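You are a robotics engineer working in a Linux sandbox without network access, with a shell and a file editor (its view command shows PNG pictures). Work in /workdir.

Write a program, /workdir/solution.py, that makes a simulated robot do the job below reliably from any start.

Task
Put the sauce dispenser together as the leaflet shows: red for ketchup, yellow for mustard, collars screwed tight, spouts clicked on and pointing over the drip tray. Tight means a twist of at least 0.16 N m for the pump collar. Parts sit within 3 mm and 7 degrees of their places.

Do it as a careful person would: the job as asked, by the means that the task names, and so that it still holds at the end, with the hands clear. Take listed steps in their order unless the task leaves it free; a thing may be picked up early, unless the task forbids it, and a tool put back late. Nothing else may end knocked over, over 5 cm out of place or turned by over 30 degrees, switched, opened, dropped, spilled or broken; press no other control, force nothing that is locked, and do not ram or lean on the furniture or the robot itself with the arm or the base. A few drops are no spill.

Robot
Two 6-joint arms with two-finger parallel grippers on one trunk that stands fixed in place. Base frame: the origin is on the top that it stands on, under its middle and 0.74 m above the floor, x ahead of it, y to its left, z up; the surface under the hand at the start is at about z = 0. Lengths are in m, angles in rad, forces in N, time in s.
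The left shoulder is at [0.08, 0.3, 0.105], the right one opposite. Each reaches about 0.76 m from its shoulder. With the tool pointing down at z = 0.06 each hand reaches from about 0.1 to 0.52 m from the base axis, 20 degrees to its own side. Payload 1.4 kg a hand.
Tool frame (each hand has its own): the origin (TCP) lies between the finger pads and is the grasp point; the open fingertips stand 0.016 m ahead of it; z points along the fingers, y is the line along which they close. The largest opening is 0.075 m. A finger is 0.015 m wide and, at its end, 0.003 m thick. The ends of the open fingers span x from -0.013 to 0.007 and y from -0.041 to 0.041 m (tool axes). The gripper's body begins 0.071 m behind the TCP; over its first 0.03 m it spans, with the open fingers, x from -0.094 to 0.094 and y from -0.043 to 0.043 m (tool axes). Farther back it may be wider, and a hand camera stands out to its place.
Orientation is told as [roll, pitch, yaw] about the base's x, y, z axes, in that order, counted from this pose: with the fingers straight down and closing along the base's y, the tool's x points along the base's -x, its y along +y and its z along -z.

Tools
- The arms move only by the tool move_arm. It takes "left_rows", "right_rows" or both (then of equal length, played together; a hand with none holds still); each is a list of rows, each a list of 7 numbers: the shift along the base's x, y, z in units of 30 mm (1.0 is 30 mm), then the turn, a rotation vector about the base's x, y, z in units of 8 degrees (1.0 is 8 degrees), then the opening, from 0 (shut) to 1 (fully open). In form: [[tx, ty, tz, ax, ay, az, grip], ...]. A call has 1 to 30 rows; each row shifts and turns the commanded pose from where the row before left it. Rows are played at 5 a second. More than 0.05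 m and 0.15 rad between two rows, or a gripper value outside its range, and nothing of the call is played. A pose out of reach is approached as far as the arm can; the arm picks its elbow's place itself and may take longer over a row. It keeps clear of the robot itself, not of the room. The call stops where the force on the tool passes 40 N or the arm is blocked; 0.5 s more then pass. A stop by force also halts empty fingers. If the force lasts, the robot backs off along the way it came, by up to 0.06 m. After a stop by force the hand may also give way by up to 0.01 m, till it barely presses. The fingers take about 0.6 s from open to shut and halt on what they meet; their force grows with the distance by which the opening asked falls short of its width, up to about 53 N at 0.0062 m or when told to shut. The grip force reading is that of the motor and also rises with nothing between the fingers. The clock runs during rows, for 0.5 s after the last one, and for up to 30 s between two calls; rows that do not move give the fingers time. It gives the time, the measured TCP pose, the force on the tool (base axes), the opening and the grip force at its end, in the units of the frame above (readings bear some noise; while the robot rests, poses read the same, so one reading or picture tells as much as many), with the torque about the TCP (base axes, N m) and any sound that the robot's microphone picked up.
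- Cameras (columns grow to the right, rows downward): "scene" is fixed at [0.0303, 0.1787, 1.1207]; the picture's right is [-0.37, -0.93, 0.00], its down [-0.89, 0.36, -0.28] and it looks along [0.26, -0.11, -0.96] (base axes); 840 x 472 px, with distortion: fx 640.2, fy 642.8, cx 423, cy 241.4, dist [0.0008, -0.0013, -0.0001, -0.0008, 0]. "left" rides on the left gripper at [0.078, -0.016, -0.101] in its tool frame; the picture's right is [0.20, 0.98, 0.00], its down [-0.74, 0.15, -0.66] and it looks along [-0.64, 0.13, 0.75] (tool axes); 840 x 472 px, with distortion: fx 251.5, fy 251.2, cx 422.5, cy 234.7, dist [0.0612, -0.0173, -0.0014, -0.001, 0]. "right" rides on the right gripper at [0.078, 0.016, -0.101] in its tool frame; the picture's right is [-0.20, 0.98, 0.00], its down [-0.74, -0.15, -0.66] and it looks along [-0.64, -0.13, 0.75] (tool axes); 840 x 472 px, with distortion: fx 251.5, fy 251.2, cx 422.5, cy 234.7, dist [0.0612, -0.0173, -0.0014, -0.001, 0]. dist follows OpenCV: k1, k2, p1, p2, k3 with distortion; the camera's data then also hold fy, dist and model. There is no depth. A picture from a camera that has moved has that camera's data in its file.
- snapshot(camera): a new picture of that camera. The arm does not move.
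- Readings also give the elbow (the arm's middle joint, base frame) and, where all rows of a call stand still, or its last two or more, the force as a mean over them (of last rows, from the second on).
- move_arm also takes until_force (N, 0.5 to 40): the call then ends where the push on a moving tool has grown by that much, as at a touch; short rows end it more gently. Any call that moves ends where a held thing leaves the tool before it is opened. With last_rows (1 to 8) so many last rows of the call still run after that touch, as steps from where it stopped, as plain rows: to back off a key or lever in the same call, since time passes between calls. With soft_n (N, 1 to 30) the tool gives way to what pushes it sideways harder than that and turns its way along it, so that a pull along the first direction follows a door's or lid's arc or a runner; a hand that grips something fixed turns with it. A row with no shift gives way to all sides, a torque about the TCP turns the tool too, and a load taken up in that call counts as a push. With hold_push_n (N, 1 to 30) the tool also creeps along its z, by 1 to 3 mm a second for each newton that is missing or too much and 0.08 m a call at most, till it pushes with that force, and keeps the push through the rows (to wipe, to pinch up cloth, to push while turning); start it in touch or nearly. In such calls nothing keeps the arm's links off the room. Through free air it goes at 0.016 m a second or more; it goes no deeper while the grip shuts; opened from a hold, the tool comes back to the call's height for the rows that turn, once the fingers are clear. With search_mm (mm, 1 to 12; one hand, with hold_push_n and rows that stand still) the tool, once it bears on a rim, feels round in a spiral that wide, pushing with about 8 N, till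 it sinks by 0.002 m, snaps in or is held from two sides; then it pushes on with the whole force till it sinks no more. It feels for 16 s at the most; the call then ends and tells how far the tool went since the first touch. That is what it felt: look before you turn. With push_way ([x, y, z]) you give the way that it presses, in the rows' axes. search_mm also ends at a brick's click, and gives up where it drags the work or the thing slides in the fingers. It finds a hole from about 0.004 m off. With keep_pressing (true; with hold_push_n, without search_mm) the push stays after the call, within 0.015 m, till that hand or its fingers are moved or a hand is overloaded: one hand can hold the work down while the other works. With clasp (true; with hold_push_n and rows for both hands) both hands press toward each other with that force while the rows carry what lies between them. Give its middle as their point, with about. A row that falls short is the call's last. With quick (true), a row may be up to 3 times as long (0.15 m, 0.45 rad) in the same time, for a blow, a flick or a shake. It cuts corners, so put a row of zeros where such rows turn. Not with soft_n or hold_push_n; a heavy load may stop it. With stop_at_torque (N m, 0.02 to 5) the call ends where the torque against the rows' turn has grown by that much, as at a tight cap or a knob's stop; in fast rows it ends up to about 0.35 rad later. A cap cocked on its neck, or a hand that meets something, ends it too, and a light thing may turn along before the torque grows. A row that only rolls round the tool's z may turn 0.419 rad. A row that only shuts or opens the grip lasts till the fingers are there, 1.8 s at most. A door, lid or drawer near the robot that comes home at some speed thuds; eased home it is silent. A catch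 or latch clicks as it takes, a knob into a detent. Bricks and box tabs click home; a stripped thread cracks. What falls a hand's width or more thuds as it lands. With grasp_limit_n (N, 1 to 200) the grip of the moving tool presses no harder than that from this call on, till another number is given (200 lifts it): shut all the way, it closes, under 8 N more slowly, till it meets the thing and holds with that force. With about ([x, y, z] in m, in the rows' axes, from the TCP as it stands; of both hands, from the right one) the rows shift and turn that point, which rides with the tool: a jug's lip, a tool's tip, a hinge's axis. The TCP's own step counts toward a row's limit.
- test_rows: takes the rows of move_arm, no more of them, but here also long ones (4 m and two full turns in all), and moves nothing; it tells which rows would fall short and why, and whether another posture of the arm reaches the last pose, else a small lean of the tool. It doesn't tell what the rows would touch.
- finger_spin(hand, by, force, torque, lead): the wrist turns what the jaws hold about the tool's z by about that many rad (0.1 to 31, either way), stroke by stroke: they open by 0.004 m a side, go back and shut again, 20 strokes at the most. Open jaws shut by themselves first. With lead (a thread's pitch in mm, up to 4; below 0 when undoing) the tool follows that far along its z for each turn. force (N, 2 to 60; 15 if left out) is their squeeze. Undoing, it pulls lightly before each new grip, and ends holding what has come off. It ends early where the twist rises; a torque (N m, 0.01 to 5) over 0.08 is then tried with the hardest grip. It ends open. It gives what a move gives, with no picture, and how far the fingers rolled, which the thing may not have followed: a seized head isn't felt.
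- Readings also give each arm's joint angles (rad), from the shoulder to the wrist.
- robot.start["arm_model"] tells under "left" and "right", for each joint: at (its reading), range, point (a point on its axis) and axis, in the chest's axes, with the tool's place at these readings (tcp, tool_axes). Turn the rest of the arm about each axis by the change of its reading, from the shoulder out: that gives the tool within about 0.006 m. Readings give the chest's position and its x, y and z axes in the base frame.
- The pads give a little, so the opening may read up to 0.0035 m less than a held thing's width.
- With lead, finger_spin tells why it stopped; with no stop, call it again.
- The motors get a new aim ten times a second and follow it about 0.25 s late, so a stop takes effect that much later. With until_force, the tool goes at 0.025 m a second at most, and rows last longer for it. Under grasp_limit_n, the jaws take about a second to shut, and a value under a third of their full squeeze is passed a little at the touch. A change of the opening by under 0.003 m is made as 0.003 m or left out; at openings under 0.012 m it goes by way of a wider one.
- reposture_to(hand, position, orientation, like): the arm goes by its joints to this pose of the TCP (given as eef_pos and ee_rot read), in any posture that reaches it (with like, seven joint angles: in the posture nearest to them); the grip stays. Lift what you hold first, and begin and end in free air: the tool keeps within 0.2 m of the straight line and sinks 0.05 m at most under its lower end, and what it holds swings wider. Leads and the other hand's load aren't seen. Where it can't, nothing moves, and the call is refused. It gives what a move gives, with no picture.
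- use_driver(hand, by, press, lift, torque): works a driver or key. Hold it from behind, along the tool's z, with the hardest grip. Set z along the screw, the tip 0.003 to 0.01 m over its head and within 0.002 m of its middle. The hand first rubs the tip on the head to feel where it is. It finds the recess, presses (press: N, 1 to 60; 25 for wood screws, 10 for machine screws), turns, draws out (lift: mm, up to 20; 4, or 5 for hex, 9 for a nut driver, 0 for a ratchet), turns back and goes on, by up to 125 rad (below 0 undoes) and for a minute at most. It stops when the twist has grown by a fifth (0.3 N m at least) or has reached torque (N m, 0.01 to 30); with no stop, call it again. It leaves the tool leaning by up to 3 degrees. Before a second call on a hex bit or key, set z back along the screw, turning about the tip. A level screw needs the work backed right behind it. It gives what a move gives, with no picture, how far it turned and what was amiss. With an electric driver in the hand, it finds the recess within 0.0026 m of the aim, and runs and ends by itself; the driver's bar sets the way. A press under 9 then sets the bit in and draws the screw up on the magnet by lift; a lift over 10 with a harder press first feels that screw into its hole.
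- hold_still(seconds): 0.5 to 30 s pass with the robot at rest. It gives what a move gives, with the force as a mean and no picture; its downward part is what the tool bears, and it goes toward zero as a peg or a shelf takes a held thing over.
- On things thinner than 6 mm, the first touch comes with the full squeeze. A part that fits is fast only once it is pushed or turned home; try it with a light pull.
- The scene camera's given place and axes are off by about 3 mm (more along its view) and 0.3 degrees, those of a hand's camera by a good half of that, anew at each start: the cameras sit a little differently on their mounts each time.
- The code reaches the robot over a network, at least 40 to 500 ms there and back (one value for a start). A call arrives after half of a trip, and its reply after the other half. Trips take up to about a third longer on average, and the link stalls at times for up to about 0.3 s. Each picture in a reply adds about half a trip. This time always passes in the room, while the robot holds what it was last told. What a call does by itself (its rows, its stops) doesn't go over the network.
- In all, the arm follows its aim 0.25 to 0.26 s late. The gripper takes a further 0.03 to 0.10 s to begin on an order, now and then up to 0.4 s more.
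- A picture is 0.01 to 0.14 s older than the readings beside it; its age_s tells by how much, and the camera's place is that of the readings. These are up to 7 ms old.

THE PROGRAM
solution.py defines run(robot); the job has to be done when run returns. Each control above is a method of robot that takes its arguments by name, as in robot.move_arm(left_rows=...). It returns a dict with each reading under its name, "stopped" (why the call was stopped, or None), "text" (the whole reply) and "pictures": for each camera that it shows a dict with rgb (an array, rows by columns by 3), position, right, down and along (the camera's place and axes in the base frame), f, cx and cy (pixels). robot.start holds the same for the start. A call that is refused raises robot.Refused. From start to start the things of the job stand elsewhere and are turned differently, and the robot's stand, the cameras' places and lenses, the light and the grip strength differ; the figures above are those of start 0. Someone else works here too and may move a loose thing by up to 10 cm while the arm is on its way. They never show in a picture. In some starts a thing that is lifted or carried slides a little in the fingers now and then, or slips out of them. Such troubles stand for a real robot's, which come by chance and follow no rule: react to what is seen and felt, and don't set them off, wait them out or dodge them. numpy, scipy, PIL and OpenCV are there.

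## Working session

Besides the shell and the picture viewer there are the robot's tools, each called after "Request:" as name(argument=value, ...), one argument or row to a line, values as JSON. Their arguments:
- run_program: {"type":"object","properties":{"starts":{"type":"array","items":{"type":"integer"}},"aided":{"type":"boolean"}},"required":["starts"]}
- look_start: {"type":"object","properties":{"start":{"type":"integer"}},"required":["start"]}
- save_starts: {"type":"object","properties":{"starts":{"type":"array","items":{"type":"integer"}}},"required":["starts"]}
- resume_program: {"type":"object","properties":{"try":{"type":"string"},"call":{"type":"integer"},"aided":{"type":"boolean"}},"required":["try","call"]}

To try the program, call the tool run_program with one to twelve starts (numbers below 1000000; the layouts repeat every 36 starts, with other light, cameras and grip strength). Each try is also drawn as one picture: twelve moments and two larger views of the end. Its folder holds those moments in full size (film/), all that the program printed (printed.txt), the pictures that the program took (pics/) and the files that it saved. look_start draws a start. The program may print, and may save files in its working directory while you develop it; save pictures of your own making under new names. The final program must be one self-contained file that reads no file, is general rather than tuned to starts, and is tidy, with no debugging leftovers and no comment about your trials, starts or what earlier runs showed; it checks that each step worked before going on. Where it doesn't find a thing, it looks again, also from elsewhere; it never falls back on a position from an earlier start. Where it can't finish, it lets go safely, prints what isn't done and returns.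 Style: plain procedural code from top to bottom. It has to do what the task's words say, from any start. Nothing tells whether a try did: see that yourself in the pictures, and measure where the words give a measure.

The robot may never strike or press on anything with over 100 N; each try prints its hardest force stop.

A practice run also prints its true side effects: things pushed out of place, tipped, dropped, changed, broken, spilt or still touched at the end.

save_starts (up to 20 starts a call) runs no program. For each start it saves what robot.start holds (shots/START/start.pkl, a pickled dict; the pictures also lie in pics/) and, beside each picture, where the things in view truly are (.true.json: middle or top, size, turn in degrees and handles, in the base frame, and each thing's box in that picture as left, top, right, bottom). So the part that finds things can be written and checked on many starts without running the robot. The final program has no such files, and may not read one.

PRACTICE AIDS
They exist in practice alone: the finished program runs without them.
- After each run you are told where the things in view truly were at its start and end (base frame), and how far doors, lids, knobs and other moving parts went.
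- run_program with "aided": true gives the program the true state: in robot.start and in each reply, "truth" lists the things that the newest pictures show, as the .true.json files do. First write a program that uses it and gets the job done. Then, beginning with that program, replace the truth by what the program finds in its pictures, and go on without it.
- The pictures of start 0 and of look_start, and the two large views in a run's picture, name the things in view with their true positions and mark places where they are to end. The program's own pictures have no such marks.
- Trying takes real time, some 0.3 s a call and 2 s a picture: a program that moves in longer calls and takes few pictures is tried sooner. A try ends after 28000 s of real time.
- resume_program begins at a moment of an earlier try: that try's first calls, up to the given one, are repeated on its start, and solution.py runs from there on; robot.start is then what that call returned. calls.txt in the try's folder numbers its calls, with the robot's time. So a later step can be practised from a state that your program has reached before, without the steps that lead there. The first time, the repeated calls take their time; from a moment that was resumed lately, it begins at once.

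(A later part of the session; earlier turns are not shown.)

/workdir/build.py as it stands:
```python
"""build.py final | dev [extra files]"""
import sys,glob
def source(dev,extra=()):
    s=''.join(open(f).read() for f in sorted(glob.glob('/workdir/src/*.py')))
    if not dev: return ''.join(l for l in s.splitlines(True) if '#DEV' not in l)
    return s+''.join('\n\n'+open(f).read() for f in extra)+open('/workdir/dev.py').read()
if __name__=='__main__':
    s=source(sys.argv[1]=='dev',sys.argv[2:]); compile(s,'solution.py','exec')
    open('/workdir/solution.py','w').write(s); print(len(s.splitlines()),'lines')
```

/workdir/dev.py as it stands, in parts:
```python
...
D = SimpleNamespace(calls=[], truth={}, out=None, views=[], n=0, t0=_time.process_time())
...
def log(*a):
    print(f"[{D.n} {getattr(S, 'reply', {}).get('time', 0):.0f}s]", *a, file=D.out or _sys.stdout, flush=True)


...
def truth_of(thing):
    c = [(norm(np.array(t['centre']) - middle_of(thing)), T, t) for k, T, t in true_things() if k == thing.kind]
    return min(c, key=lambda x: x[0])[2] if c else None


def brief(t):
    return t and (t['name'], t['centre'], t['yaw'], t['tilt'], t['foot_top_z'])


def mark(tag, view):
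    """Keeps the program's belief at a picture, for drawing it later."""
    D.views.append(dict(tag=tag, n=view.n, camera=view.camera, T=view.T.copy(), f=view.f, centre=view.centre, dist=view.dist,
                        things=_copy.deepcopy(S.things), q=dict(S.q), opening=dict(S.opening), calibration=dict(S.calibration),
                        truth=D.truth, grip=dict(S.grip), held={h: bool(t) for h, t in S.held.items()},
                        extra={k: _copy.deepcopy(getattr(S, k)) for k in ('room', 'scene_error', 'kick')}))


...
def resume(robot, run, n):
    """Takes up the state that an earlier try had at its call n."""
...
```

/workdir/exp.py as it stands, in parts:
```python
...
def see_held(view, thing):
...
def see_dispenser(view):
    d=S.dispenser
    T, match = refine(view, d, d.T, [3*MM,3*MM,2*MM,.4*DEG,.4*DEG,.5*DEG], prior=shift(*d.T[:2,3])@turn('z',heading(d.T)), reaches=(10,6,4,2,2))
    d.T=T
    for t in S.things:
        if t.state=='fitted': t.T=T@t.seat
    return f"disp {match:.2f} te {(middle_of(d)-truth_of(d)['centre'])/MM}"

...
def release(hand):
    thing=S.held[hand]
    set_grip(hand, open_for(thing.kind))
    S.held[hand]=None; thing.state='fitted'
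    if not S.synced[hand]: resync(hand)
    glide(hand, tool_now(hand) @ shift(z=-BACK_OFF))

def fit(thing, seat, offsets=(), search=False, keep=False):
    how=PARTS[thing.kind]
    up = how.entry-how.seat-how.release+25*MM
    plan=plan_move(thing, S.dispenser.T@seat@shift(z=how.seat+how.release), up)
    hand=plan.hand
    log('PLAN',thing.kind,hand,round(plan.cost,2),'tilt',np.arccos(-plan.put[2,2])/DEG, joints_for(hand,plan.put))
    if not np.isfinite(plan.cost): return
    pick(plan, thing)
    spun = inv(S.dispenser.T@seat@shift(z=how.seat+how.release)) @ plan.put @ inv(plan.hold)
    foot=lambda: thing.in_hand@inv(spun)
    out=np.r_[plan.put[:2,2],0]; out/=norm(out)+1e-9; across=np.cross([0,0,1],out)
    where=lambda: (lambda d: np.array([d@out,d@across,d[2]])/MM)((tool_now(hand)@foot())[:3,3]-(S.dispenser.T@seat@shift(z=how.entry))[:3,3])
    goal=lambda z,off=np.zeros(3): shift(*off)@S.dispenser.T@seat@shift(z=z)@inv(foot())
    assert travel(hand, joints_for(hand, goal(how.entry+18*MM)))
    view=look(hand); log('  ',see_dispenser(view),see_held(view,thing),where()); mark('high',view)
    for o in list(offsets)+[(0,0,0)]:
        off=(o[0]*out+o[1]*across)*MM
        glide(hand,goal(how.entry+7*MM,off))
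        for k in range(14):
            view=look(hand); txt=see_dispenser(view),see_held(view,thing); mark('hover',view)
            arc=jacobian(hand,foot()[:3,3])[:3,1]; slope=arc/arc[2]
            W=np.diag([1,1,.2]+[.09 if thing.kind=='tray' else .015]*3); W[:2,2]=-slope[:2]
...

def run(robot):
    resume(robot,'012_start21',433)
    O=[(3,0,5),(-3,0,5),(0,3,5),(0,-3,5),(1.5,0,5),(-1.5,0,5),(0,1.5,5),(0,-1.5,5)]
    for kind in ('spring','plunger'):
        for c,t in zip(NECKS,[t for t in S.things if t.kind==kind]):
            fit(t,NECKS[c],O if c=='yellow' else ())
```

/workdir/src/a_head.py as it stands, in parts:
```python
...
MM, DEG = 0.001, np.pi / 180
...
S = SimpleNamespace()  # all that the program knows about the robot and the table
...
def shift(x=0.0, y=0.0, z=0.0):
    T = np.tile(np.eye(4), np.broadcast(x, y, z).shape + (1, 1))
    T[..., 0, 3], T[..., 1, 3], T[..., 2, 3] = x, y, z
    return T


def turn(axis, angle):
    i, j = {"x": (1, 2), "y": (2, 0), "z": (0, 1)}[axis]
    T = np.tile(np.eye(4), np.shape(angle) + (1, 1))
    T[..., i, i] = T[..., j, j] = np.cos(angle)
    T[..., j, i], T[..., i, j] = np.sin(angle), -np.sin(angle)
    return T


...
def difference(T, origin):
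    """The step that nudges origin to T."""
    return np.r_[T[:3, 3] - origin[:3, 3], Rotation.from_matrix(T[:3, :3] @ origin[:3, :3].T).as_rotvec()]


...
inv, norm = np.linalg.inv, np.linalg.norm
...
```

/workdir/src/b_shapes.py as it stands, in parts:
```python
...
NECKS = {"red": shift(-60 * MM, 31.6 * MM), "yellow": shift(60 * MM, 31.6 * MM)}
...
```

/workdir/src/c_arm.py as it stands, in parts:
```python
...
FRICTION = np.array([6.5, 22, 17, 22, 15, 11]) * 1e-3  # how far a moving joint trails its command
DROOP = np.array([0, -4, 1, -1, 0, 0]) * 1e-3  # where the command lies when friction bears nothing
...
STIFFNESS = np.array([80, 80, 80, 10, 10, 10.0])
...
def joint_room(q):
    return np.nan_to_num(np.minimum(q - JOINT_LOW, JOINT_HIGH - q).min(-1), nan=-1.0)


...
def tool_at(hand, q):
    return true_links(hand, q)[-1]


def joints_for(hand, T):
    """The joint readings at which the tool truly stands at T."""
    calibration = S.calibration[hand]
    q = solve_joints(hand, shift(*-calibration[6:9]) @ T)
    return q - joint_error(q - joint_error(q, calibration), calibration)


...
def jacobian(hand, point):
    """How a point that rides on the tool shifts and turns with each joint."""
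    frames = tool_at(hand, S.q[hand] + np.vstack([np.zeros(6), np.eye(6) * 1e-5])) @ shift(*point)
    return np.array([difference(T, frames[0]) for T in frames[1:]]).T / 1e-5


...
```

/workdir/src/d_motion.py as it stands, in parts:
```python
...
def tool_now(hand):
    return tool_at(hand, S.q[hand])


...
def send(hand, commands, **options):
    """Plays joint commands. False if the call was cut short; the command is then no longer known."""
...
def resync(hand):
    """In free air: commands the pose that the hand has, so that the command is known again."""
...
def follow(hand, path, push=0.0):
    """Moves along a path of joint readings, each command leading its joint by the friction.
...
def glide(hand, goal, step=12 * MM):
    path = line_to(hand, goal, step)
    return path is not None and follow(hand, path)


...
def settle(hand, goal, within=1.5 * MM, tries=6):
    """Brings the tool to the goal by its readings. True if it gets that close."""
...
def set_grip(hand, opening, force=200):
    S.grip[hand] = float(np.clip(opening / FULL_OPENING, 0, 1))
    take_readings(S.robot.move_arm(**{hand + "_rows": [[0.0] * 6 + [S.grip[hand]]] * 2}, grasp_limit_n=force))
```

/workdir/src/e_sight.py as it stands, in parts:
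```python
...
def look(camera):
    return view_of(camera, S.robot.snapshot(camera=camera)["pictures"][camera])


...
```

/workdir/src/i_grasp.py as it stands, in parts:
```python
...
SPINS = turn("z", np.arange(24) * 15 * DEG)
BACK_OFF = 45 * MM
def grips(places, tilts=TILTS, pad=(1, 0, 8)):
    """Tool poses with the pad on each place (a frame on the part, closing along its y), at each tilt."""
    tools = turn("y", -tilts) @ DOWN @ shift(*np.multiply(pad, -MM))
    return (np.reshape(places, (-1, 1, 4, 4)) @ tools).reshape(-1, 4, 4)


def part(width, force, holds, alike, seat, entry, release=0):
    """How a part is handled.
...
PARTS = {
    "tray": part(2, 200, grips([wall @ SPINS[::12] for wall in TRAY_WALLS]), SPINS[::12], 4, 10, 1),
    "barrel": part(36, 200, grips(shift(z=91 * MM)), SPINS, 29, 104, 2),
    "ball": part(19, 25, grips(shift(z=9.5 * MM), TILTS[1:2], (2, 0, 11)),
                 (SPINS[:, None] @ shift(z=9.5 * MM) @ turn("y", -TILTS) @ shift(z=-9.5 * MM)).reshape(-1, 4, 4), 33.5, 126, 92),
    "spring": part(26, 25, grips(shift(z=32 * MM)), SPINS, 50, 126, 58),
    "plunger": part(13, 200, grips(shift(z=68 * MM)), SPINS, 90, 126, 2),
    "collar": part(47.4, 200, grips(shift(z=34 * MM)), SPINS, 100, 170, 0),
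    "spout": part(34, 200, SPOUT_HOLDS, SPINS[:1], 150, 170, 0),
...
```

```bash
cd /workdir && cut -c1-330 runs/013_start21/dbg.txt
```

```text
[434 418s] PLAN spring left 1.04 tilt 24.20019560047636 [-0.518  0.049  1.703  0.996 -0.016 -0.018]
[441 430s]   arrived [ 2.238 -0.851 -0.311]
[443 431s]   settle True [ 1.039 -0.426  0.685]
[444 433s]   closed 0.0252 49.8
[446 434s]    held 1.00 [-0.3    0.688 -0.399] -0.0 te [0.137 0.226 0.236] tilt 1
[448 438s]    disp 0.77 te [ 0.713  1.027 -0.249] held 1.00 [-0.044  1.129 -0.786] -0.0 te [ 0.826  0.458 -0.518] tilt 2 [-4.698  0.381 13.11 ]
[452 440s]    1 disp 0.77 te [-0.221  0.579 -0.479] held 1.00 [ 0.109  1.07  -1.294] 0.0 te [-0.158  0.629 -0.892] tilt 2
[456 444s]   OFFSET (0, 0, 0) from [-0.085  0.272  4.962] to [ 1.085  0.419 -7.771] [1.6, -3.6, -8.0] disp 0.76 te [-0.345  0.491 -0.508] held 1.00 [-0.208  1.144 -1.24 ] 0.0 te [-0.655  0.586 -0.57 ] tilt 3
[457 446s]     lower [ -1.968  -0.082 -17.323] [0.6, 0.2, 0.9]
[458 446s]    disp 0.77 te [-0.407 -0.149 -1.273] held 1.00 [ 0.015  1.011 -0.734] 0.0 te [-0.342 -0.046 -0.717] tilt 1
[458 446s] LOWERED ('pump spring', [0.347, 0.128, 0.129], 150.0, 1, [0.109, 0.15])
[461 449s]    disp 0.80 te [-0.06  -0.182 -1.271]
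[461 449s] RESULT ('pump spring', [0.349, 0.128, 0.075], 152.0, 0, [0.055, 0.095])
[461 449s] PLAN spring left 1.26 tilt 24.472298311703014 [-0.773  0.323  1.383  1.036 -0.021 -0.026]
[465 455s]   arrived [ 1.423 -1.149 -2.198]
[467 457s]   settle True [ 0.029 -0.466 -0.081]
[468 458s]   closed 0.0247 50.4
[470 460s]    held 1.00 [0.395 0.765 0.53 ] -0.0 te [-0.3   -0.915 -0.617] tilt 1
[472 464s]    disp 0.76 te [-0.881 -0.069  1.172] held 1.00 [ 1.562 -0.01  -0.024] -0.0 te [ 0.573 -0.46   1.145] tilt 0 [-2.144 -1.904 14.405]
[478 468s]    2 disp 0.77 te [-0.872 -0.178  1.123] held 1.00 [ 2.121 -0.598 -0.488] -0.0 te [-0.744 -0.445  1.148] tilt 1
[483 472s]   OFFSET (3, 0, 5) from [ 3.015 -0.346  4.462] to [ 3.492 -0.246  0.614] [1.8, -0.1, -0.1, -0.3] disp 0.72 te [-1.227 -0.395  0.573] held 1.00 [ 1.924 -0.589 -0.406] -0.0 te [-1.382 -0.25   0.572] tilt 1
[484 472s]   NOTE move_arm None the left tool went since the first touch: [-0.0009, -0.0008, -0.0001]
[485 490s]   SEARCHED [ 6.004 -0.627  0.663] 18 [4.7, -3.5, 8.1] disp 0.69 te [-3.585 -0.824  0.782] held 1.00 [ 2.181 -0.66  -0.817] -0.0 te [-3.235 -1.064  0.538] tilt 4
[493 496s]    2 disp 0.73 te [-1.333 -0.763  1.053] held 1.00 [ 1.866 -0.489 -0.675] -0.0 te [-1.452 -0.608  0.838] tilt 1
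[498 501s]   OFFSET (-3, 0, 5) from [-3.179 -0.01   4.274] to [-3.124 -0.074  0.454] [0.8, -0.1, -0.2, -0.3] disp 0.71 te [-1.888 -1.202  0.611] held 1.00 [ 2.028 -0.468 -0.908] -0.0 te [-1.732 -1.386  0.46 ] tilt 2
[499 501s]   NOTE move_arm None the left tool went since the first touch: [0.0001, -0.0008, 0.0]
[500 518s]   SEARCHED [-0.315  1.295  0.627] 18 [5.4, -3.4, 8.4] disp 0.69 te [-3.52  -1.216  0.633] held 1.00 [ 1.987 -0.408 -0.888] -0.0 te [-3.594 -1.226  0.629] tilt 4
[512 527s]    4 disp 0.70 te [-1.386 -0.625  1.215] held 1.00 [ 1.563 -0.51  -0.858] -0.0 te [-1.286 -0.301  0.915] tilt 1
[517 532s]   OFFSET (0, 3, 5) from [-0.439  2.66   3.185] to [-0.3    2.717  0.671] [0.5, 0.2, 0.1, -0.0] disp 0.72 te [-1.366 -0.406  0.603] held 1.00 [ 1.739 -0.478 -0.848] 0.0 te [-1.279 -0.542  0.681] tilt 2
[518 532s]   NOTE move_arm None the left tool went since the first touch: [0.0005, -0.0017, -0.0003]
[519 549s]   SEARCHED [3.208 2.291 0.51 ] 18 [3.4, -3.4, 7.7] disp 0.71 te [-4.372 -0.866  1.088] held 1.00 [ 2.105 -0.761 -1.383] 0.0 te [-3.765 -1.068  0.785] tilt 3
[535 561s]    6 disp 0.68 te [-1.594 -0.096  0.215] held 1.00 [ 2.729 -0.485 -0.259] -0.0 te [-1.842 -0.404  0.189] tilt 1
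[540 565s]   OFFSET (0, -3, 5) from [-0.259 -2.702  2.953] to [ 0.113 -2.758  0.216] [-0.1, -0.2, -0.2, -0.4] disp 0.68 te [-1.93  -0.385 -0.246] held 1.00 [ 2.726 -0.499 -0.131] -0.0 te [-1.958 -0.337 -0.129] tilt 2
[541 565s]   NOTE move_arm None the left tool went since the first touch: [-0.0007, 0.0001, -0.0006]
[542 583s]   SEARCHED [ 1.635 -0.703  0.047] 18 [4.4, -0.5, 9.9] disp 0.64 te [-4.408 -1.509 -0.124] held 1.00 [ 2.547 -0.809 -0.495] -0.0 te [-4.17  -1.275 -0.509] tilt 5
[554 592s]    4 disp 0.71 te [-1.881 -0.658  0.677] held 1.00 [ 2.578 -1.158 -0.572] -0.0 te [-2.054 -0.488  0.748] tilt 1
[559 596s]   OFFSET (1.5, 0, 5) from [1.5   0.021 4.278] to [ 1.245 -0.135  0.466] [0.1, -0.0, -0.1, -0.2] disp 0.71 te [-2.332 -0.467  0.688] held 1.00 [ 2.839 -1.355 -0.91 ] -0.0 te [-1.929 -0.596  0.484] tilt 2
[560 596s]   NOTE move_arm None the left tool went since the first touch: [0.0001, -0.0012, 0.0]
[561 614s]   SEARCHED [5.029 0.383 0.598] 18 [5.2, -3.2, 7.9] disp 0.59 te [-3.54  -1.104  0.382] held 1.00 [ 2.471 -1.049 -0.648] -0.0 te [-4.073 -1.004  0.432] tilt 4
[567 619s]    1 disp 0.67 te [-1.3   -0.156  0.534] held 1.00 [ 2.988 -0.821 -0.435] -0.0 te [-1.338 -0.389  0.77 ] tilt 2
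[572 623s]   OFFSET (-1.5, 0, 5) from [-2.1   -0.104  4.246] to [-1.776  0.25   0.099] [1.3, -0.9, -1.0, -1.2] disp 0.65 te [-2.229 -0.43   0.345] held 1.00 [ 2.682 -0.866 -0.718] 0.0 te [-2.309 -0.273 -0.036] tilt 2
[573 623s]   NOTE move_arm stopped in row 5 (left hand): it sank and bears again, or is held from two sides; the commanded pose is now the measured one the left tool went since the first touch: [-0.0005, -0.0022, -0.0219] | stopped in row 5 (left hand): it sank and bears again, or is held from two sides; the commanded pose is no
[574 641s]   SEARCHED [ -1.187  -0.987 -21.724] 18 [1.1, -0.1, 2.9] disp 0.71 te [-2.12  -0.782  0.418] held 1.00 [ 2.936 -0.506 -0.511] -0.0 te [-2.275 -1.155  0.689] tilt 4
[586 650s]    4 disp 0.70 te [-1.531 -0.309  0.233] held 1.00 [ 2.825 -0.644 -0.345] -0.0 te [-1.397 -0.58   0.689] tilt 2
[591 655s]   OFFSET (0, 1.5, 5) from [-0.028  1.507  3.396] to [0.432 1.689 0.216] [1.0, -0.4, -0.4, -0.6] disp 0.70 te [-1.754 -0.19  -0.463] held 1.00 [ 2.617 -0.563 -0.204] -0.0 te [-1.986 -0.076 -0.414] tilt 2
[592 655s]   NOTE move_arm None the left tool went since the first touch: [0.0002, -0.001, -0.0004]
[593 672s]   SEARCHED [3.926 1.969 0.048] 18 [4.7, -4.1, 7.4] disp 0.69 te [-3.348 -0.104  0.122] held 1.00 [ 2.839 -0.281 -0.608] -0.0 te [-3.269 -0.572 -0.138] tilt 3
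[599 678s]    1 disp 0.72 te [-1.307 -0.292  0.428] held 1.00 [ 2.975 -0.341 -0.294] -0.0 te [-1.052 -0.396  0.556] tilt 1
[604 682s]   OFFSET (0, -1.5, 5) from [-0.682 -1.721  5.142] to [-0.069 -1.836  0.063] [0.2, -0.5, -0.6, -0.7] disp 0.72 te [-1.532 -0.113 -0.26 ] held 1.00 [ 2.847 -0.335 -0.299] -0.0 te [-1.616 -0.034 -0.315] tilt 2
[605 682s]   NOTE move_arm stopped in row 5 (left hand): it sank and bears again, or is held from two sides; the commanded pose is now the measured one the left tool went since the first touch: [0.0008, 0.0031, -0.0227] | stopped in row 5 (left hand): it sank and bears again, or is held from two sides; the commanded pose is now 
[606 697s]   SEARCHED [ -1.487   0.219 -22.854] 15 [0.2, 0.2, 3.3] disp 0.79 te [-1.071  0.024 -0.218] held 1.00 [ 3.037 -0.318  0.06 ] -0.0 te [-1.059 -0.009  0.187] tilt 2
[612 702s]    1 disp 0.73 te [-1.474 -0.785  0.262] held 1.00 [ 2.863 -0.341 -0.089] -0.0 te [-1.444 -0.864  0.279] tilt 1
[617 706s]   OFFSET (0, 0, 0) from [-0.031  0.103  4.856] to [  0.522   0.2   -11.302] [-0.1, -3.1, -5.4, -12.4] disp 0.71 te [-1.919 -0.92  -0.409] held 1.00 [ 2.894 -0.21  -0.378] -0.0 te [-1.92  -1.109 -0.666] tilt 4
[618 708s]     lower [ -2.411   0.082 -20.518] [2.3, -1.3, 1.1]
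[619 708s]    disp 0.77 te [-1.492 -1.024 -0.311] held 1.00 [ 2.689  0.007 -0.107] -0.0 te [-1.853 -0.963 -0.142] tilt 2
[619 708s] LOWERED ('pump spring', [0.348, 0.009, 0.125], -1.0, 2, [0.104, 0.145])
[622 711s]    disp 0.79 te [-0.433  0.12  -0.524]
[622 711s] RESULT ('pump spring', [0.348, 0.009, 0.075], -1.0, 0, [0.055, 0.095])
[622 711s] PLAN plunger left 1.35 tilt 35.40645063405909 [-0.507 -0.125  1.864  0.812 -0.035 -0.021]
[625 716s]   see pre plunger 0.81 [-0.47  -2.311  1.285] truth err [-0.815 -2.27   1.285]
[626 718s]   arrived [ 3.258 -4.068 -2.272]
[627 718s]   see at plunger 0.81 [-1.339  1.651  2.236] truth err [-2.074 -0.597  3.521]
[631 722s]   settle True [ 0.039 -0.034  1.275]
[632 724s]   closed 0.0125 49.5
[634 725s]    held 0.77 [ 0.187  0.459 -0.087] -0.4 te [-2.113 -0.039  3.482] tilt 0
[636 729s]    disp 0.79 te [-0.034  0.827 -1.179] held 0.78 [ 0.203  0.555 -0.184] -0.5 te [-1.22   1.069  0.217] tilt 1 [ 0.78  -0.541 21.255]
[640 732s]    1 disp 0.78 te [ 0.058  0.396 -1.118] held 0.70 [ 0.162  0.589 -0.01 ] -0.4 te [-1.162  1.012  0.467] tilt 1
[643 735s]   OFFSET (0, 0, 0) from [0.33  0.229 1.492] to [-0.679  0.077 -8.096] [-3.1, -7.6] disp 0.77 te [-0.158  0.986 -1.097] held 0.89 [ 0.242  0.613 -0.318] -0.6 te [-1.589  1.167  0.373] tilt 3
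[644 736s]     lower [ -3.598   0.226 -20.961] [0.0, 0.8, -0.4]
[645 738s]     lower [ -3.134  -0.198 -29.705] [0.6, 0.1, 1.4]
[646 740s]     lower [ -2.352   0.676 -30.093] [-0.4, -0.1, 3.0]
[646 740s]   BLOCKED
[647 740s]    disp 0.77 te [-0.255  0.472 -0.98 ] held 0.90 [ 1.461  0.227 -0.39 ] 0.9 te [-1.911  0.556  0.343] tilt 1
[647 740s] LOWERED ('pump plunger', [0.351, 0.128, 0.135], -46.0, 1, [0.095, 0.175])
[650 743s]    disp 0.77 te [-0.788  0.263 -1.312]
[650 743s] RESULT ('pump plunger', [0.351, 0.129, 0.135], -46.0, 0, [0.095, 0.175])
[650 743s] PLAN plunger left 1.43 tilt 23.917910921651902 [-0.767  0.349  1.267  1.135 -0.031 -0.032]
[653 747s]   see pre plunger 0.96 [-6.242  3.155  1.217] truth err [-5.97   2.823  1.217]
[655 750s]   arrived [ 1.524 -2.11  -3.456]
[656 750s]   see at plunger 0.86 [-1.799 -1.415 -0.66 ] truth err [-7.784  1.464  0.557]
[658 752s]   settle True [ 0.167 -1.123 -0.406]
[659 754s]   closed 0.0127 49.9
[661 755s]    held 0.92 [-4.32  -1.062  1.31 ] -3.5 te [-4.718  0.968  0.878] tilt 1
[663 759s]    disp 0.72 te [ 0.042 -0.417 -1.609] held 0.81 [-5.686 -1.005  0.668] -5.3 te [-4.047  2.491  3.64 ] tilt 3 [ 7.912  0.051 19.517]
[687 775s]    11 disp 0.74 te [-0.614  0.206  0.241] held 0.86 [-5.567 -1.207  1.611] -4.6 te [-2.899  2.205  3.225] tilt 6
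[692 779s]   OFFSET (3, 0, 5) from [ 2.407 -0.12   2.834] to [ 0.33  -0.059 -7.093] [2.0, 0.5, -1.2, -6.9] disp 0.70 te [-1.271  0.379  0.774] held 0.84 [-4.687 -1.308  1.856] -3.2 te [-3.043  1.874  2.098] tilt 7
[696 782s]    1 disp 0.72 te [-0.795 -0.33  -0.3  ] held 0.85 [-5.719 -1.413  1.07 ] -5.2 te [-3.524  1.342  2.792] tilt 5
[701 787s]   OFFSET (-3, 0, 5) from [-2.945  0.148  3.603] to [ -1.773  -0.008 -11.491] [0.4, -2.5, -4.9, -11.8] disp 0.70 te [-0.612 -0.092 -1.288] held 0.87 [-4.894 -1.363  1.244] -4.2 te [-3.372  2.023  2.746] tilt 7
[717 798s]    7 disp 0.72 te [-0.338  0.213 -0.492] held 0.84 [-5.635 -1.516  1.121] -5.0 te [-3.318  2.753  3.49 ] tilt 5
[722 802s]   OFFSET (0, 3, 5) from [0.128 2.863 4.431] to [0.356 2.887 3.362] [3.3, 3.0, 2.9, 2.7] disp 0.71 te [-0.67  -0.231 -0.944] held 0.83 [-5.697 -1.486  1.249] -5.0 te [-3.38   1.77   2.805] tilt 5
[723 802s]   NOTE move_arm stopped in row 5 (left hand): it sank and bears again, or is held from two sides; the commanded pose is now the measured one the left tool went since the first touch: [0.0025, -0.0045, -0.031] | stopped in row 5 (left hand): it sank and bears again, or is held from two sides; the commanded pose is now 
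[724 809s]   SEARCHED [ -3.955   0.366 -27.28 ] 8 [-0.2, 0.0, 2.6] disp 0.67 te [-1.284  0.446  0.689] held 0.97 [-0.625 -1.685 -1.073] -1.4 te [-4.492  3.581  3.887] tilt 9
[745 824s]    9 disp 0.70 te [-0.868  0.253  0.749] held 0.81 [-3.988 -1.385  0.632] -3.6 te [-2.816  1.863  2.492] tilt 5
[750 828s]   OFFSET (0, -3, 5) from [-0.293 -2.864  4.071] to [-0.474 -2.746  0.908] [2.5, 1.5, 1.4, 1.3] disp 0.71 te [-1.513  0.21   0.547] held 0.83 [-3.359 -1.417  1.253] -2.2 te [-2.492  0.952  1.916] tilt 6
[751 828s]   NOTE move_arm stopped in row 5 (left hand): it sank and bears again, or is held from two sides; the commanded pose is now the measured one the left tool went since the first touch: [0.0015, -0.0007, -0.0296] | stopped in row 5 (left hand): it sank and bears again, or is held from two sides; the commanded pose is now
[752 836s]   SEARCHED [ -2.509  -1.137 -27.238] 8 [0.5, 1.0, 3.4] disp 0.66 te [-2.098 -0.741  0.155] held 0.97 [-0.454 -1.435 -1.149] -1.1 te [-5.882  1.745  2.851] tilt 7
[756 841s]    0 disp 0.67 te [-1.572 -1.023  0.24 ] held 0.81 [-2.509 -1.452 -0.067] -2.4 te [-4.17   1.31   3.442] tilt 6
[761 845s]   OFFSET (1.5, 0, 5) from [0.74  0.019 3.957] to [  0.333  -0.119 -12.098] [-0.1, -2.5, -5.0, -11.9] disp 0.70 te [-1.483 -0.04   0.875] held 0.88 [-1.829 -1.38   0.389] -1.1 te [-3.389  1.354  2.119] tilt 8
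[766 849s]    1 disp 0.70 te [-1.776 -0.329  1.172] held 0.81 [-2.501 -1.528 -0.215] -2.5 te [-3.794  1.206  3.103] tilt 6
[771 854s]   OFFSET (-1.5, 0, 5) from [-1.572  0.078  4.322] to [-0.799  0.054 -8.257] [0.6, -0.5, -0.8, -7.7] disp 0.72 te [-1.51   0.401  0.796] held 0.89 [-1.907 -1.383  0.481] -1.1 te [-3.091  1.779  1.839] tilt 8
[778 859s]    2 disp 0.70 te [-1.429  0.337  1.062] held 0.82 [-2.52  -1.506 -0.125] -2.4 te [-3.081  2.037  2.751] tilt 6
[783 863s]   OFFSET (0, 1.5, 5) from [-0.616  1.375  5.072] to [-0.852  0.725 -7.482] [3.2, 1.4, -0.2, -7.0] disp 0.70 te [-1.579 -0.039  0.835] held 0.83 [-1.679 -1.487  0.338] -1.0 te [-2.748  1.92   1.798] tilt 8
[788 868s]    1 disp 0.70 te [-1.253 -0.132  0.609] held 0.80 [-2.445 -1.381 -0.088] -2.3 te [-3.595  1.427  2.952] tilt 6
[793 872s]   OFFSET (0, -1.5, 5) from [ 0.15  -1.323  2.604] to [  0.005  -0.622 -12.634] [-0.5, -2.3, -4.7, -12.2] disp 0.67 te [-1.439 -0.026  0.673] held 0.90 [-1.757 -1.22   0.334] -1.0 te [-2.734  0.936  1.377] tilt 8
[816 888s]    10 disp 0.68 te [-0.87   0.016  0.626] held 0.83 [-2.47  -1.561  0.248] -2.1 te [-2.314  2.064  2.681] tilt 6
[821 892s]   OFFSET (0, 0, 0) from [-0.706  0.08   4.058] to [-0.488  0.201 -9.628] [0.0, -2.2, -4.5, -10.6] disp 0.70 te [-1.559 -0.336  0.114] held 0.87 [-2.323 -1.411 -0.114] -2.2 te [-4.131  1.168  2.296] tilt 8
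[822 894s]     lower [ -2.06   -0.351 -24.689] [2.7, -1.9, 1.7]
[823 896s]     lower [ -0.793  -0.113 -27.955] [0.5, -1.9, 3.9]
[824 897s]     lower [ -0.724  -0.051 -28.052] [-0.9, 1.7, 2.6]
[824 897s]   BLOCKED
[825 897s]    disp 0.67 te [-1.588 -0.543  0.124] held 0.96 [-0.171 -1.471 -1.362] -0.9 te [-5.152  2.281  2.576] tilt 5
[825 897s] LOWERED ('pump plunger', [0.35, 0.006, 0.136], -135.0, 5, [0.094, 0.177])
[828 900s]    disp 0.69 te [-0.743  0.143  0.433]
[828 900s] RESULT ('pump plunger', [0.347, 0.009, 0.135], -134.0, 0, [0.095, 0.175])
[828 900s] cpu 17
```

```bash
cd /workdir && python - <<'E'
s=open('src/i_grasp.py').read()
s=s.replace('''"spring": part(26, 25, grips(shift(z=32 * MM)), SPINS, 50, 126, 58)''','''"spring": part(26, 200, grips(shift(z=32 * MM)), SPINS, 55, 126, 53)''')
s=s.replace('SPINS, 90, 126, 2)','SPINS, 95, 126, 2)').replace('SPINS, 100, 170, 0)','SPINS, 91, 139, 0)')
open('src/i_grasp.py','w').write(s)
s=open('exp.py').read()
s=s[:s.index('def run(robot)')]
s=s.replace("up = how.entry-how.seat-how.release+25*MM","top = 175*MM if thing.kind=='collar' else how.entry; up = top-how.seat-how.release+20*MM")
s=s.replace("goal(how.entry+18*MM)","goal(top+16*MM)")
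s+='''
def screw(hand,thing,force,strokes,push=.012):
    axis=S.dispenser.T@thing.seat; axis=shift(*axis[:3,3])
    about=lambda a,T: axis@turn('z',a)@inv(axis)@T
    mid=tool_now(hand)
    log('mid joints',S.q[hand])
    here=0
    for n in range(strokes):
        A=np.arange(-70,71,5)*DEG
        q=joints_for(hand,np.array([about(a,mid) for a in A])); ok=joint_room(q)>.06
        hi,lo=A[ok].max(),A[ok].min()
        if n==0: log('range',lo/DEG,hi/DEG)
        set_grip(hand,.068); S.held[hand]=None
        follow(hand,joints_for(hand,np.array([about(a,mid) for a in np.linspace(here,hi,int(abs(hi-here)/DEG/7)+2)[1:]])))
        settle(hand,about(hi,mid),2*MM)
        view=look(hand); t0=truth_of(thing)
        set_grip(hand,0,force)
        g=S.reply[hand+'_grasp_force']
        path=joints_for(hand,np.array([about(a,mid) for a in np.linspace(hi,lo,int(abs(hi-lo)/DEG/5)+2)[1:]]))
        before, lead, commands = S.q[hand], np.zeros(6), []
        for q in path:
            moving = abs(q - before) > 2.5e-3
            lead = np.where(moving, np.sign(q - before) * FRICTION, lead)
            before = np.where(moving, q, before)
            commands.append(q + lead)
        J=jacobian(hand,np.zeros(3)); pushq=J.T@[0,0,-push,0,0,0]/STIFFNESS
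        send(hand,np.array(commands+[commands[-1]])+DROOP+pushq)
        lag=difference(tool_at(hand,path[-1]),tool_now(hand)); tq=S.reply[hand+'_torque'],S.reply[hand+'_force']
        send(hand,[S.q[hand]+DROOP])
        view=look(hand); t1=truth_of(thing); mark('stroke',view)
        log('STROKE',n,'grip',g,'yaw',t0['yaw'],t1['yaw'],'turned',(t1['yaw']-t0['yaw']+180)%360-180,'z',t1['foot_top_z'],'tilt',t1['tilt'],'lag',lag[:3]/MM,lag[3:]/DEG,tq,'disp',truth_of(S.dispenser)['centre'],truth_of(S.dispenser)['yaw'])
        mid=shift(z=t1['centre'][2]-t0['centre'][2])@mid
        here=lo
    set_grip(hand,.068)
    view=look(hand); mark('done',view)

def run(robot):
    resume(robot,'013_start21',828)
    for t in S.things:
        if t.state=='fitted' and t.kind in('spring','plunger'): t.seat[2,3]=PARTS[t.kind].seat
    O=[(3,0,0),(-3,0,0),(0,3,0),(0,-3,0),(2,0,0),(-2,0,0),(0,2,0),(0,-2,0)]
    t=[t for t in S.things if t.kind=='collar'][0]
    hand=fit(t,NECKS['red'],O,keep=True)
    screw(hand,t,10,16,3)
'''
open('exp.py','w').write(s)
E
tail -2 runs/013_start21/calls.txt; python build.py dev exp.py
```

```text
827 900.2 s move_arm
828 900.3 s snapshot
1245 lines
```

Request:
resume_program(
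  try="013_start21",
  call=828,
  aided=true,
)

```text
start 21: the program ran to its end; ended at 1332 s after 289 calls; force stops 0; side effects: none; picture: runs/014_start21/film.png
truly, at the start (base frame, m): sauce dispenser middle [0.317, 0.068, 0.052], turned -91.0 degrees; drip tray middle [0.469, 0.403, 0.011], turned 102.0 degrees; pump barrel middle [0.15, 0.023, 0.049], turned -12.0 degrees; valve ball middle [0.448, -0.044, 0.01], turned 118.0 degrees; pump spring middle [0.192, 0.181, 0.02], turned 172.0 degrees; pump plunger middle [0.323, -0.182, 0.04], turned -66.0 degrees; pump barrel middle [0.408, -0.111, 0.049], turned -60.0 degrees; valve ball middle [0.515, -0.234, 0.01], turned -29.0 degrees; pump spring middle [0.439, 0.239, 0.02], turned 16.0 degrees; pump plunger middle [0.444, 0.13, 0.04], turned -131.0 degrees; pump collar middle [0.138, 0.42, 0.02], turned -161.0 degrees; pump spout middle [0.25, 0.293, 0.015], turned 177.0 degrees; pump collar middle [0.217, -0.119, 0.02], turned 94.0 degrees; pump spout middle [0.462, -0.323, 0.015], turned 95.0 degrees; ball rest middle [0.43, -0.21, 0.007], turned -90.0 degrees; leaflet middle [0.658, 0.093, 0.133], turned -92.0 degrees
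truly, at the end (base frame, m): sauce dispenser middle [0.318, 0.068, 0.052], turned -91.0 degrees; drip tray middle [0.266, 0.066, 0.019], turned 89.0 degrees; pump plunger middle [0.349, 0.128, 0.135], turned -66.0 degrees; pump barrel middle [0.348, 0.008, 0.078], turned -44.0 degrees; pump plunger middle [0.347, 0.009, 0.135], turned -134.0 degrees; pump collar middle [0.35, 0.128, 0.112], turned -44.0 degrees; pump spout middle [0.25, 0.293, 0.015], turned 177.0 degrees; pump collar middle [0.217, -0.119, 0.02], turned 94.0 degrees; pump spout middle [0.462, -0.323, 0.015], turned 95.0 degrees; leaflet middle [0.658, 0.093, 0.133], turned -92.0 degrees; ball rest middle [0.43, -0.21, 0.007], turned -90.0 degrees
```

```bash
cd /workdir && cut -c1-330 runs/014_start21/dbg.txt
```

```text
[829 902s] PLAN collar left 1.33 tilt 24.41047423243367 [-0.515  0.043  1.771  0.929 -0.021 -0.016]
[833 909s]   see pre collar 0.24 [-2.913  1.093  0.842] truth err [-3.171  3.71   0.842]
[836 913s]   arrived [ 1.55   1.89  -1.329]
[837 913s]   see at collar 0.61 [-2.639 -1.057  1.025] truth err [-5.754  2.713  1.867]
[838 915s]   settle True [-0.09  -0.537 -0.302]
[839 916s]   closed 0.0475 50.1
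[841 918s]    held 0.74 [-1.283  0.379  1.005] -0.4 te [-5.263  2.585  0.625] tilt 1
[843 923s]    disp 0.75 te [ 0.533  1.558 -0.997] held 0.79 [-0.755  0.66   0.339] -0.0 te [ 0.099  0.581 -0.9  ] tilt 1 [-1.005 -2.375 48.881]
[847 927s]    1 disp 0.69 te [ 0.144  1.23  -1.293] held 0.77 [-0.432  0.508 -0.035] 0.1 te [-0.195  1.343 -1.052] tilt 2
[852 931s]   OFFSET (3, 0, 0) from [2.731 0.01  4.891] to [2.332 0.311 1.653] [0.9, 0.7, 0.7, 0.6] disp 0.71 te [-1.264 -0.266 -1.943] held 0.75 [ 0.154  0.433 -0.691] 0.9 te [-1.904 -0.254 -0.879] tilt 1
[857 935s]    1 disp 0.72 te [-1.11  -0.13  -1.105] held 0.75 [ 0.023  0.445 -0.554] 0.8 te [-1.726 -0.263 -0.761] tilt 2
[862 940s]   OFFSET (-3, 0, 0) from [-3.77  -0.101  4.833] to [-0.978  0.36  -0.193] [0.7, 0.5, 0.5, 0.5] disp 0.74 te [-1.297 -0.266 -1.279] held 0.77 [-1.242  0.984  1.052] -0.4 te [-0.539 -0.676 -1.888] tilt 2
[869 945s]    2 disp 0.73 te [-0.448  0.539 -0.903] held 0.81 [-1.315  0.857  0.559] -0.9 te [-0.175 -0.18  -0.728] tilt 2
[872 948s]   OFFSET (0, 3, 0) from [-0.304  2.651  4.637] to [ 0.076  2.496 -6.799] [-2.2, -7.6] disp 0.72 te [-1.234 -0.259 -1.367] held 0.71 [-0.52   0.615  0.217] 0.2 te [-0.647 -0.812 -1.649] tilt 2
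[889 960s]    7 disp 0.72 te [-0.744  0.244 -0.905] held 0.80 [-1.376  0.691  0.048] -1.5 te [-0.773  0.113 -0.65 ] tilt 2
[894 965s]   OFFSET (0, -3, 0) from [-0.596 -3.206  4.779] to [ 0.453 -2.895  0.165] [0.5, 0.3, 0.3, 0.3] disp 0.73 te [-0.824  0.108 -1.479] held 0.77 [-1.138  0.9    0.819] -0.5 te [-0.222 -0.834 -1.742] tilt 1
[903 971s]    3 disp 0.72 te [-0.818  0.114 -1.087] held 0.76 [-0.255  0.462 -0.096] 0.2 te [-0.997  0.149 -0.458] tilt 2
[906 974s]   OFFSET (2, 0, 0) from [1.299 0.004 4.178] to [ 2.103  0.286 -6.596] [-1.2, -6.4] disp 0.72 te [-1.061  0.056 -1.265] held 0.70 [-0.15   0.44  -0.229] 0.5 te [-1.524  0.146 -1.208] tilt 2
[909 977s]    0 disp 0.74 te [-0.308  0.314 -1.054] held 0.83 [-1.274  0.877  0.676] -0.8 te [ 0.646  0.09  -1.377] tilt 2
[914 981s]   OFFSET (-2, 0, 0) from [-3.34  -0.143  7.248] to [-2.319 -0.289  1.01 ] [3.9, 0.1, 0.0, -0.1] disp 0.72 te [-0.713  0.655 -1.518] held 0.79 [-1.398  0.663  0.001] -1.6 te [-0.639  0.427 -0.938] tilt 1
[921 987s]    2 disp 0.72 te [-0.596  0.116 -1.029] held 0.75 [-0.569  0.581  0.162] -0.1 te [-0.536 -0.159 -1.118] tilt 1
[925 990s]   OFFSET (0, 2, 0) from [-0.761  2.007  3.356] to [ 0.241  1.9   -9.795] [-0.7, -5.5, -10.4] disp 0.74 te [-1.112 -0.255 -1.3  ] held 0.71 [-0.262  0.503 -0.012] 0.3 te [-1.259 -0.551 -0.659] tilt 3
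[938 1000s]    5 disp 0.71 te [-0.5    0.68  -0.908] held 0.80 [-1.355  0.675  0.004] -1.5 te [-0.414  0.731  0.003] tilt 2
[943 1004s]   OFFSET (0, -2, 0) from [-0.969 -1.999  4.4  ] to [-0.277 -1.529  0.374] [0.4, 0.3, 0.3, 0.2] disp 0.73 te [-0.55   0.774 -2.069] held 0.78 [-1.27   0.968  0.963] -0.7 te [-0.039  0.389 -2.17 ] tilt 1
[952 1011s]    3 disp 0.71 te [-0.509  0.535 -0.9  ] held 0.78 [-0.448  0.542  0.075] -0.1 te [-0.213 -0.417 -0.756] tilt 1
[956 1015s]   OFFSET (0, 0, 0) from [-0.35   0.024  4.598] to [ 1.148  0.232 -7.491] [1.0, -2.1, -7.7] disp 0.74 te [-0.866  0.463 -1.442] held 0.74 [-0.654  0.67   0.422] -0.1 te [-0.479 -0.442 -1.437] tilt 2
[957 1017s]     lower [ -2.975   0.29  -20.204] [1.0, -1.5, 0.1]
[958 1018s]     lower [ -1.492   0.496 -29.602] [1.7, -0.5, 1.3]
[959 1020s]     lower [ -0.843   0.254 -30.069] [-0.2, 0.9, 6.7]
[959 1020s]   BLOCKED
[960 1020s]    disp 0.75 te [-0.99   0.26  -1.542] held 0.83 [-1.215  0.952  1.038] -0.6 te [ 0.295  0.028 -2.359] tilt 3
[960 1020s] LOWERED ('pump collar', [0.348, 0.128, 0.13], 77.0, 3, [0.108, 0.151])
[960 1020s] mid joints [-0.527  0.026  1.724  0.977 -0.004 -0.015]
[960 1020s] range -70.0 70.0
[968 1035s] STROKE 0 grip 7.7 yaw 76.0 -57.0 turned -133.0 z [0.101, 0.141] tilt 0 lag [1.354 3.044 8.344] [ 0.091 -1.667 -0.38 ] ([0.04, 0.05, 0.13], [-4.3, 0.4, 0.3]) disp [0.318, 0.068, 0.052] -91.0
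[977 1054s] STROKE 1 grip 9.8 yaw -57.0 164.0 turned -139.0 z [0.1, 0.14] tilt 0 lag [ 0.478 -0.615  1.64 ] [-0.162 -0.583 -1.311] ([0.06, 0.11, 0.08], [-3.8, 1.8, 1.2]) disp [0.318, 0.068, 0.052] -91.0
[985 1072s] STROKE 2 grip 10.3 yaw 164.0 25.0 turned -139.0 z [0.099, 0.139] tilt 0 lag [0.664 0.004 2.886] [-0.206 -0.733 -0.774] ([0.06, 0.03, 0.1], [-3.9, 1.0, 0.8]) disp [0.318, 0.068, 0.052] -91.0
[993 1089s] STROKE 3 grip 13.5 yaw 25.0 -114.0 turned -139.0 z [0.098, 0.138] tilt 0 lag [0.671 0.309 3.078] [-0.198 -0.786 -1.153] ([0.11, 0.22, 0.1], [-2.8, 1.9, 1.4]) disp [0.318, 0.068, 0.052] -91.0
[1001 1107s] STROKE 4 grip 10.8 yaw -114.0 106.0 turned -140.0 z [0.096, 0.137] tilt 0 lag [0.684 0.602 2.051] [-0.001 -0.663 -1.223] ([0.07, 0.08, 0.09], [-3.0, 0.5, 1.3]) disp [0.318, 0.068, 0.052] -91.0
[1009 1125s] STROKE 5 grip 9.3 yaw 106.0 -31.0 turned -137.0 z [0.095, 0.135] tilt 0 lag [0.977 0.232 1.731] [-0.495 -0.578 -1.416] ([-0.01, 0.1, 0.07], [-2.9, 2.5, 1.0]) disp [0.318, 0.068, 0.052] -91.0
[1017 1142s] STROKE 6 grip 7.4 yaw -31.0 -171.0 turned -140.0 z [0.094, 0.134] tilt 0 lag [ 0.875 -0.072  2.504] [-0.464 -0.271 -0.875] ([0.04, 0.06, 0.09], [-3.7, 1.6, 0.9]) disp [0.318, 0.068, 0.052] -91.0
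[1026 1160s] STROKE 7 grip 11.8 yaw -171.0 51.0 turned -138.0 z [0.093, 0.133] tilt 0 lag [0.971 0.337 3.138] [-0.501 -0.577 -1.243] ([0.11, 0.15, 0.09], [-2.8, 1.3, -0.1]) disp [0.318, 0.068, 0.052] -91.0
[1039 1184s] STROKE 8 grip 10.8 yaw 51.0 -44.0 turned -95.0 z [0.092, 0.132] tilt 0 lag [1.886 1.935 4.604] [-0.053 -1.426 -2.629] ([0.03, 0.02, 0.44], [-4.0, 0.2, -0.9]) disp [0.318, 0.068, 0.052] -91.0
[1052 1207s] STROKE 9 grip 9.9 yaw -44.0 -44.0 turned 0.0 z [0.092, 0.132] tilt 0 lag [2.086 1.342 5.772] [-0.306 -1.335 -3.071] ([-0.04, 0.13, 0.49], [-2.1, 0.9, -0.1]) disp [0.318, 0.068, 0.052] -91.0
[1063 1222s]   NOTE move_arm stopped in row 28 (left hand): the held thing left the tool; the commanded pose is now the measured one stopped in row 28 (left hand): the held thing left the tool; the commanded pose is now the measured one
[1065 1230s] STROKE 10 grip 12.1 yaw -44.0 -44.0 turned 0.0 z [0.092, 0.132] tilt 0 lag [  3.784 -28.918   6.154] [ -7.248  -0.076 -13.779] ([-0.09, -0.17, -0.01], [1.8, 2.5, 1.6]) disp [0.318, 0.068, 0.052] -91.0
[1077 1252s] STROKE 11 grip 9.0 yaw -44.0 -44.0 turned 0.0 z [0.092, 0.132] tilt 0 lag [1.263 1.087 4.685] [ 0.272 -1.787 -2.34 ] ([0.02, -0.06, 0.33], [-3.1, 1.2, -0.1]) disp [0.318, 0.068, 0.052] -91.0
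[1085 1270s] STROKE 12 grip 9.9 yaw -44.0 -44.0 turned 0.0 z [0.092, 0.132] tilt 0 lag [ 1.35 -0.09  5.85] [-0.378 -1.584 -2.538] ([0.03, -0.01, 0.37], [-3.2, -0.3, -0.6]) disp [0.318, 0.068, 0.052] -91.0
[1093 1288s] STROKE 13 grip 8.4 yaw -44.0 -44.0 turned 0.0 z [0.092, 0.132] tilt 0 lag [ 1.544 -1.303  5.848] [-0.599 -1.707 -3.163] ([0.05, 0.0, 0.37], [-3.3, 1.0, 0.2]) disp [0.318, 0.068, 0.052] -91.0
[1102 1307s] STROKE 14 grip 9.3 yaw -44.0 -44.0 turned 0.0 z [0.092, 0.132] tilt 0 lag [1.359 1.746 5.869] [-0.337 -1.694 -2.37 ] ([0.04, -0.07, 0.33], [-3.7, 0.3, 0.2]) disp [0.318, 0.068, 0.052] -91.0
[1115 1330s] STROKE 15 grip 12.9 yaw -44.0 -44.0 turned 0.0 z [0.092, 0.132] tilt 0 lag [ 1.235 -2.012  5.572] [-0.782 -1.942 -3.678] ([0.06, -0.07, 0.48], [-2.6, 1.1, 0.1]) disp [0.318, 0.068, 0.052] -91.0
[1117 1332s] cpu 10
```

```bash
cd /workdir && python - <<'E'
s=open('exp.py').read()
s=s[:s.index('def run(robot)')]
s+='''
def press(hand,thing,forces):
    for f in forces:
        J=jacobian(hand,thing.in_hand[:3,3]); pushq=J.T@[0,0,-f,0,0,0]/STIFFNESS
        down=np.linalg.solve(J,[0,0,-.003,0,0,0])
        for rep in range(3):
            z=tool_now(hand)[2,3]
            send(hand,[S.q[hand]+DROOP+pushq+down+np.where(abs(down)>.002,np.sign(down),0)*FRICTION]*2)
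            view=look(hand); txt=see_dispenser(view),see_held(view,thing); mark('press',view)
            log('PRESS',f,S.reply[hand+'_force'],round((tool_now(hand)[2,3]-z)/MM,1),brief(truth_of(thing)),[t['foot_top_z'] for t in D.truth if 'plunger' in t['name']],*txt)
            if z-tool_now(hand)[2,3]<1*MM: break
        if S.heard: break

def run(robot):
    resume(robot,'014_start21',1117)
    t=[t for t in S.things if t.kind=='collar'][0]
    t.state='fitted'; t.seat=NECKS['red']@shift(z=92*MM); t.T=S.dispenser.T@t.seat
    resync('left'); glide('left',tool_now('left')@shift(z=-BACK_OFF))
    O=[(3,0,0),(-3,0,0),(0,3,0),(0,-3,0),(2,0,0),(-2,0,0),(0,2,0),(0,-2,0)]
    t=[t for t in S.things if t.kind=='spout'][0]
    PARTS['spout'].entry=.175; PARTS['spout'].seat=.160
    hand=fit(t,NECKS['red'],O,keep=True)
    press(hand,t,[3,6,9,12,16,20,25,30])
    send(hand,[S.q[hand]+DROOP]*2)
    release(hand); view=look(hand); mark('left',view); log('RESULT',brief(truth_of(t)))
    t=[t for t in S.things if t.kind=='collar'][1]
    PARTS['collar'].seat=.104
    hand=fit(t,NECKS['yellow'],(),keep=True)
    screw(hand,t,10,10,3)
    for f in (14,18,24,32,45):
        glide(hand,tool_at(hand,D.mid)); screw(hand,t,f,1,3)
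'''
s=s.replace("    log('mid joints',S.q[hand])","    log('mid joints',S.q[hand])").replace("        here=lo\n","        here=lo\n    D.mid=joints_for(hand,mid)\n")
open('exp.py','w').write(s)
E
python build.py dev exp.py
```

```text
1269 lines
```

Request:
resume_program(
  try="014_start21",
  call=1117,
  aided=true,
)

```text
start 21: the program ran to its end; ended at 1795 s after 322 calls; force stops 0; side effects: sw ring1 is still touched; picture: runs/015_start21/film.png
truly, at the start (base frame, m): sauce dispenser middle [0.317, 0.068, 0.052], turned -91.0 degrees; drip tray middle [0.469, 0.403, 0.011], turned 102.0 degrees; pump barrel middle [0.15, 0.023, 0.049], turned -12.0 degrees; valve ball middle [0.448, -0.044, 0.01], turned 118.0 degrees; pump spring middle [0.192, 0.181, 0.02], turned 172.0 degrees; pump plunger middle [0.323, -0.182, 0.04], turned -66.0 degrees; pump barrel middle [0.408, -0.111, 0.049], turned -60.0 degrees; valve ball middle [0.515, -0.234, 0.01], turned -29.0 degrees; pump spring middle [0.439, 0.239, 0.02], turned 16.0 degrees; pump plunger middle [0.444, 0.13, 0.04], turned -131.0 degrees; pump collar middle [0.138, 0.42, 0.02], turned -161.0 degrees; pump spout middle [0.25, 0.293, 0.015], turned 177.0 degrees; pump collar middle [0.217, -0.119, 0.02], turned 94.0 degrees; pump spout middle [0.462, -0.323, 0.015], turned 95.0 degrees; ball rest middle [0.43, -0.21, 0.007], turned -90.0 degrees; leaflet middle [0.658, 0.093, 0.133], turned -92.0 degrees
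truly, at the end (base frame, m): sauce dispenser middle [0.318, 0.068, 0.052], turned -91.0 degrees; drip tray middle [0.266, 0.066, 0.019], turned 89.0 degrees; pump plunger middle [0.35, 0.127, 0.135], turned -65.0 degrees; pump barrel middle [0.348, 0.007, 0.078], turned -2.0 degrees; pump plunger middle [0.35, -0.004, 0.135], turned -124.0 degrees; pump collar middle [0.35, 0.128, 0.112], turned -44.0 degrees; pump spout middle [0.315, 0.128, 0.178], turned -91.0 degrees; pump collar middle [0.353, -0.024, 0.154], turned -170.0 degrees; pump spout middle [0.462, -0.323, 0.015], turned 95.0 degrees; ball rest middle [0.43, -0.21, 0.007], turned -90.0 degrees; leaflet middle [0.658, 0.093, 0.133], turned -92.0 degrees
```

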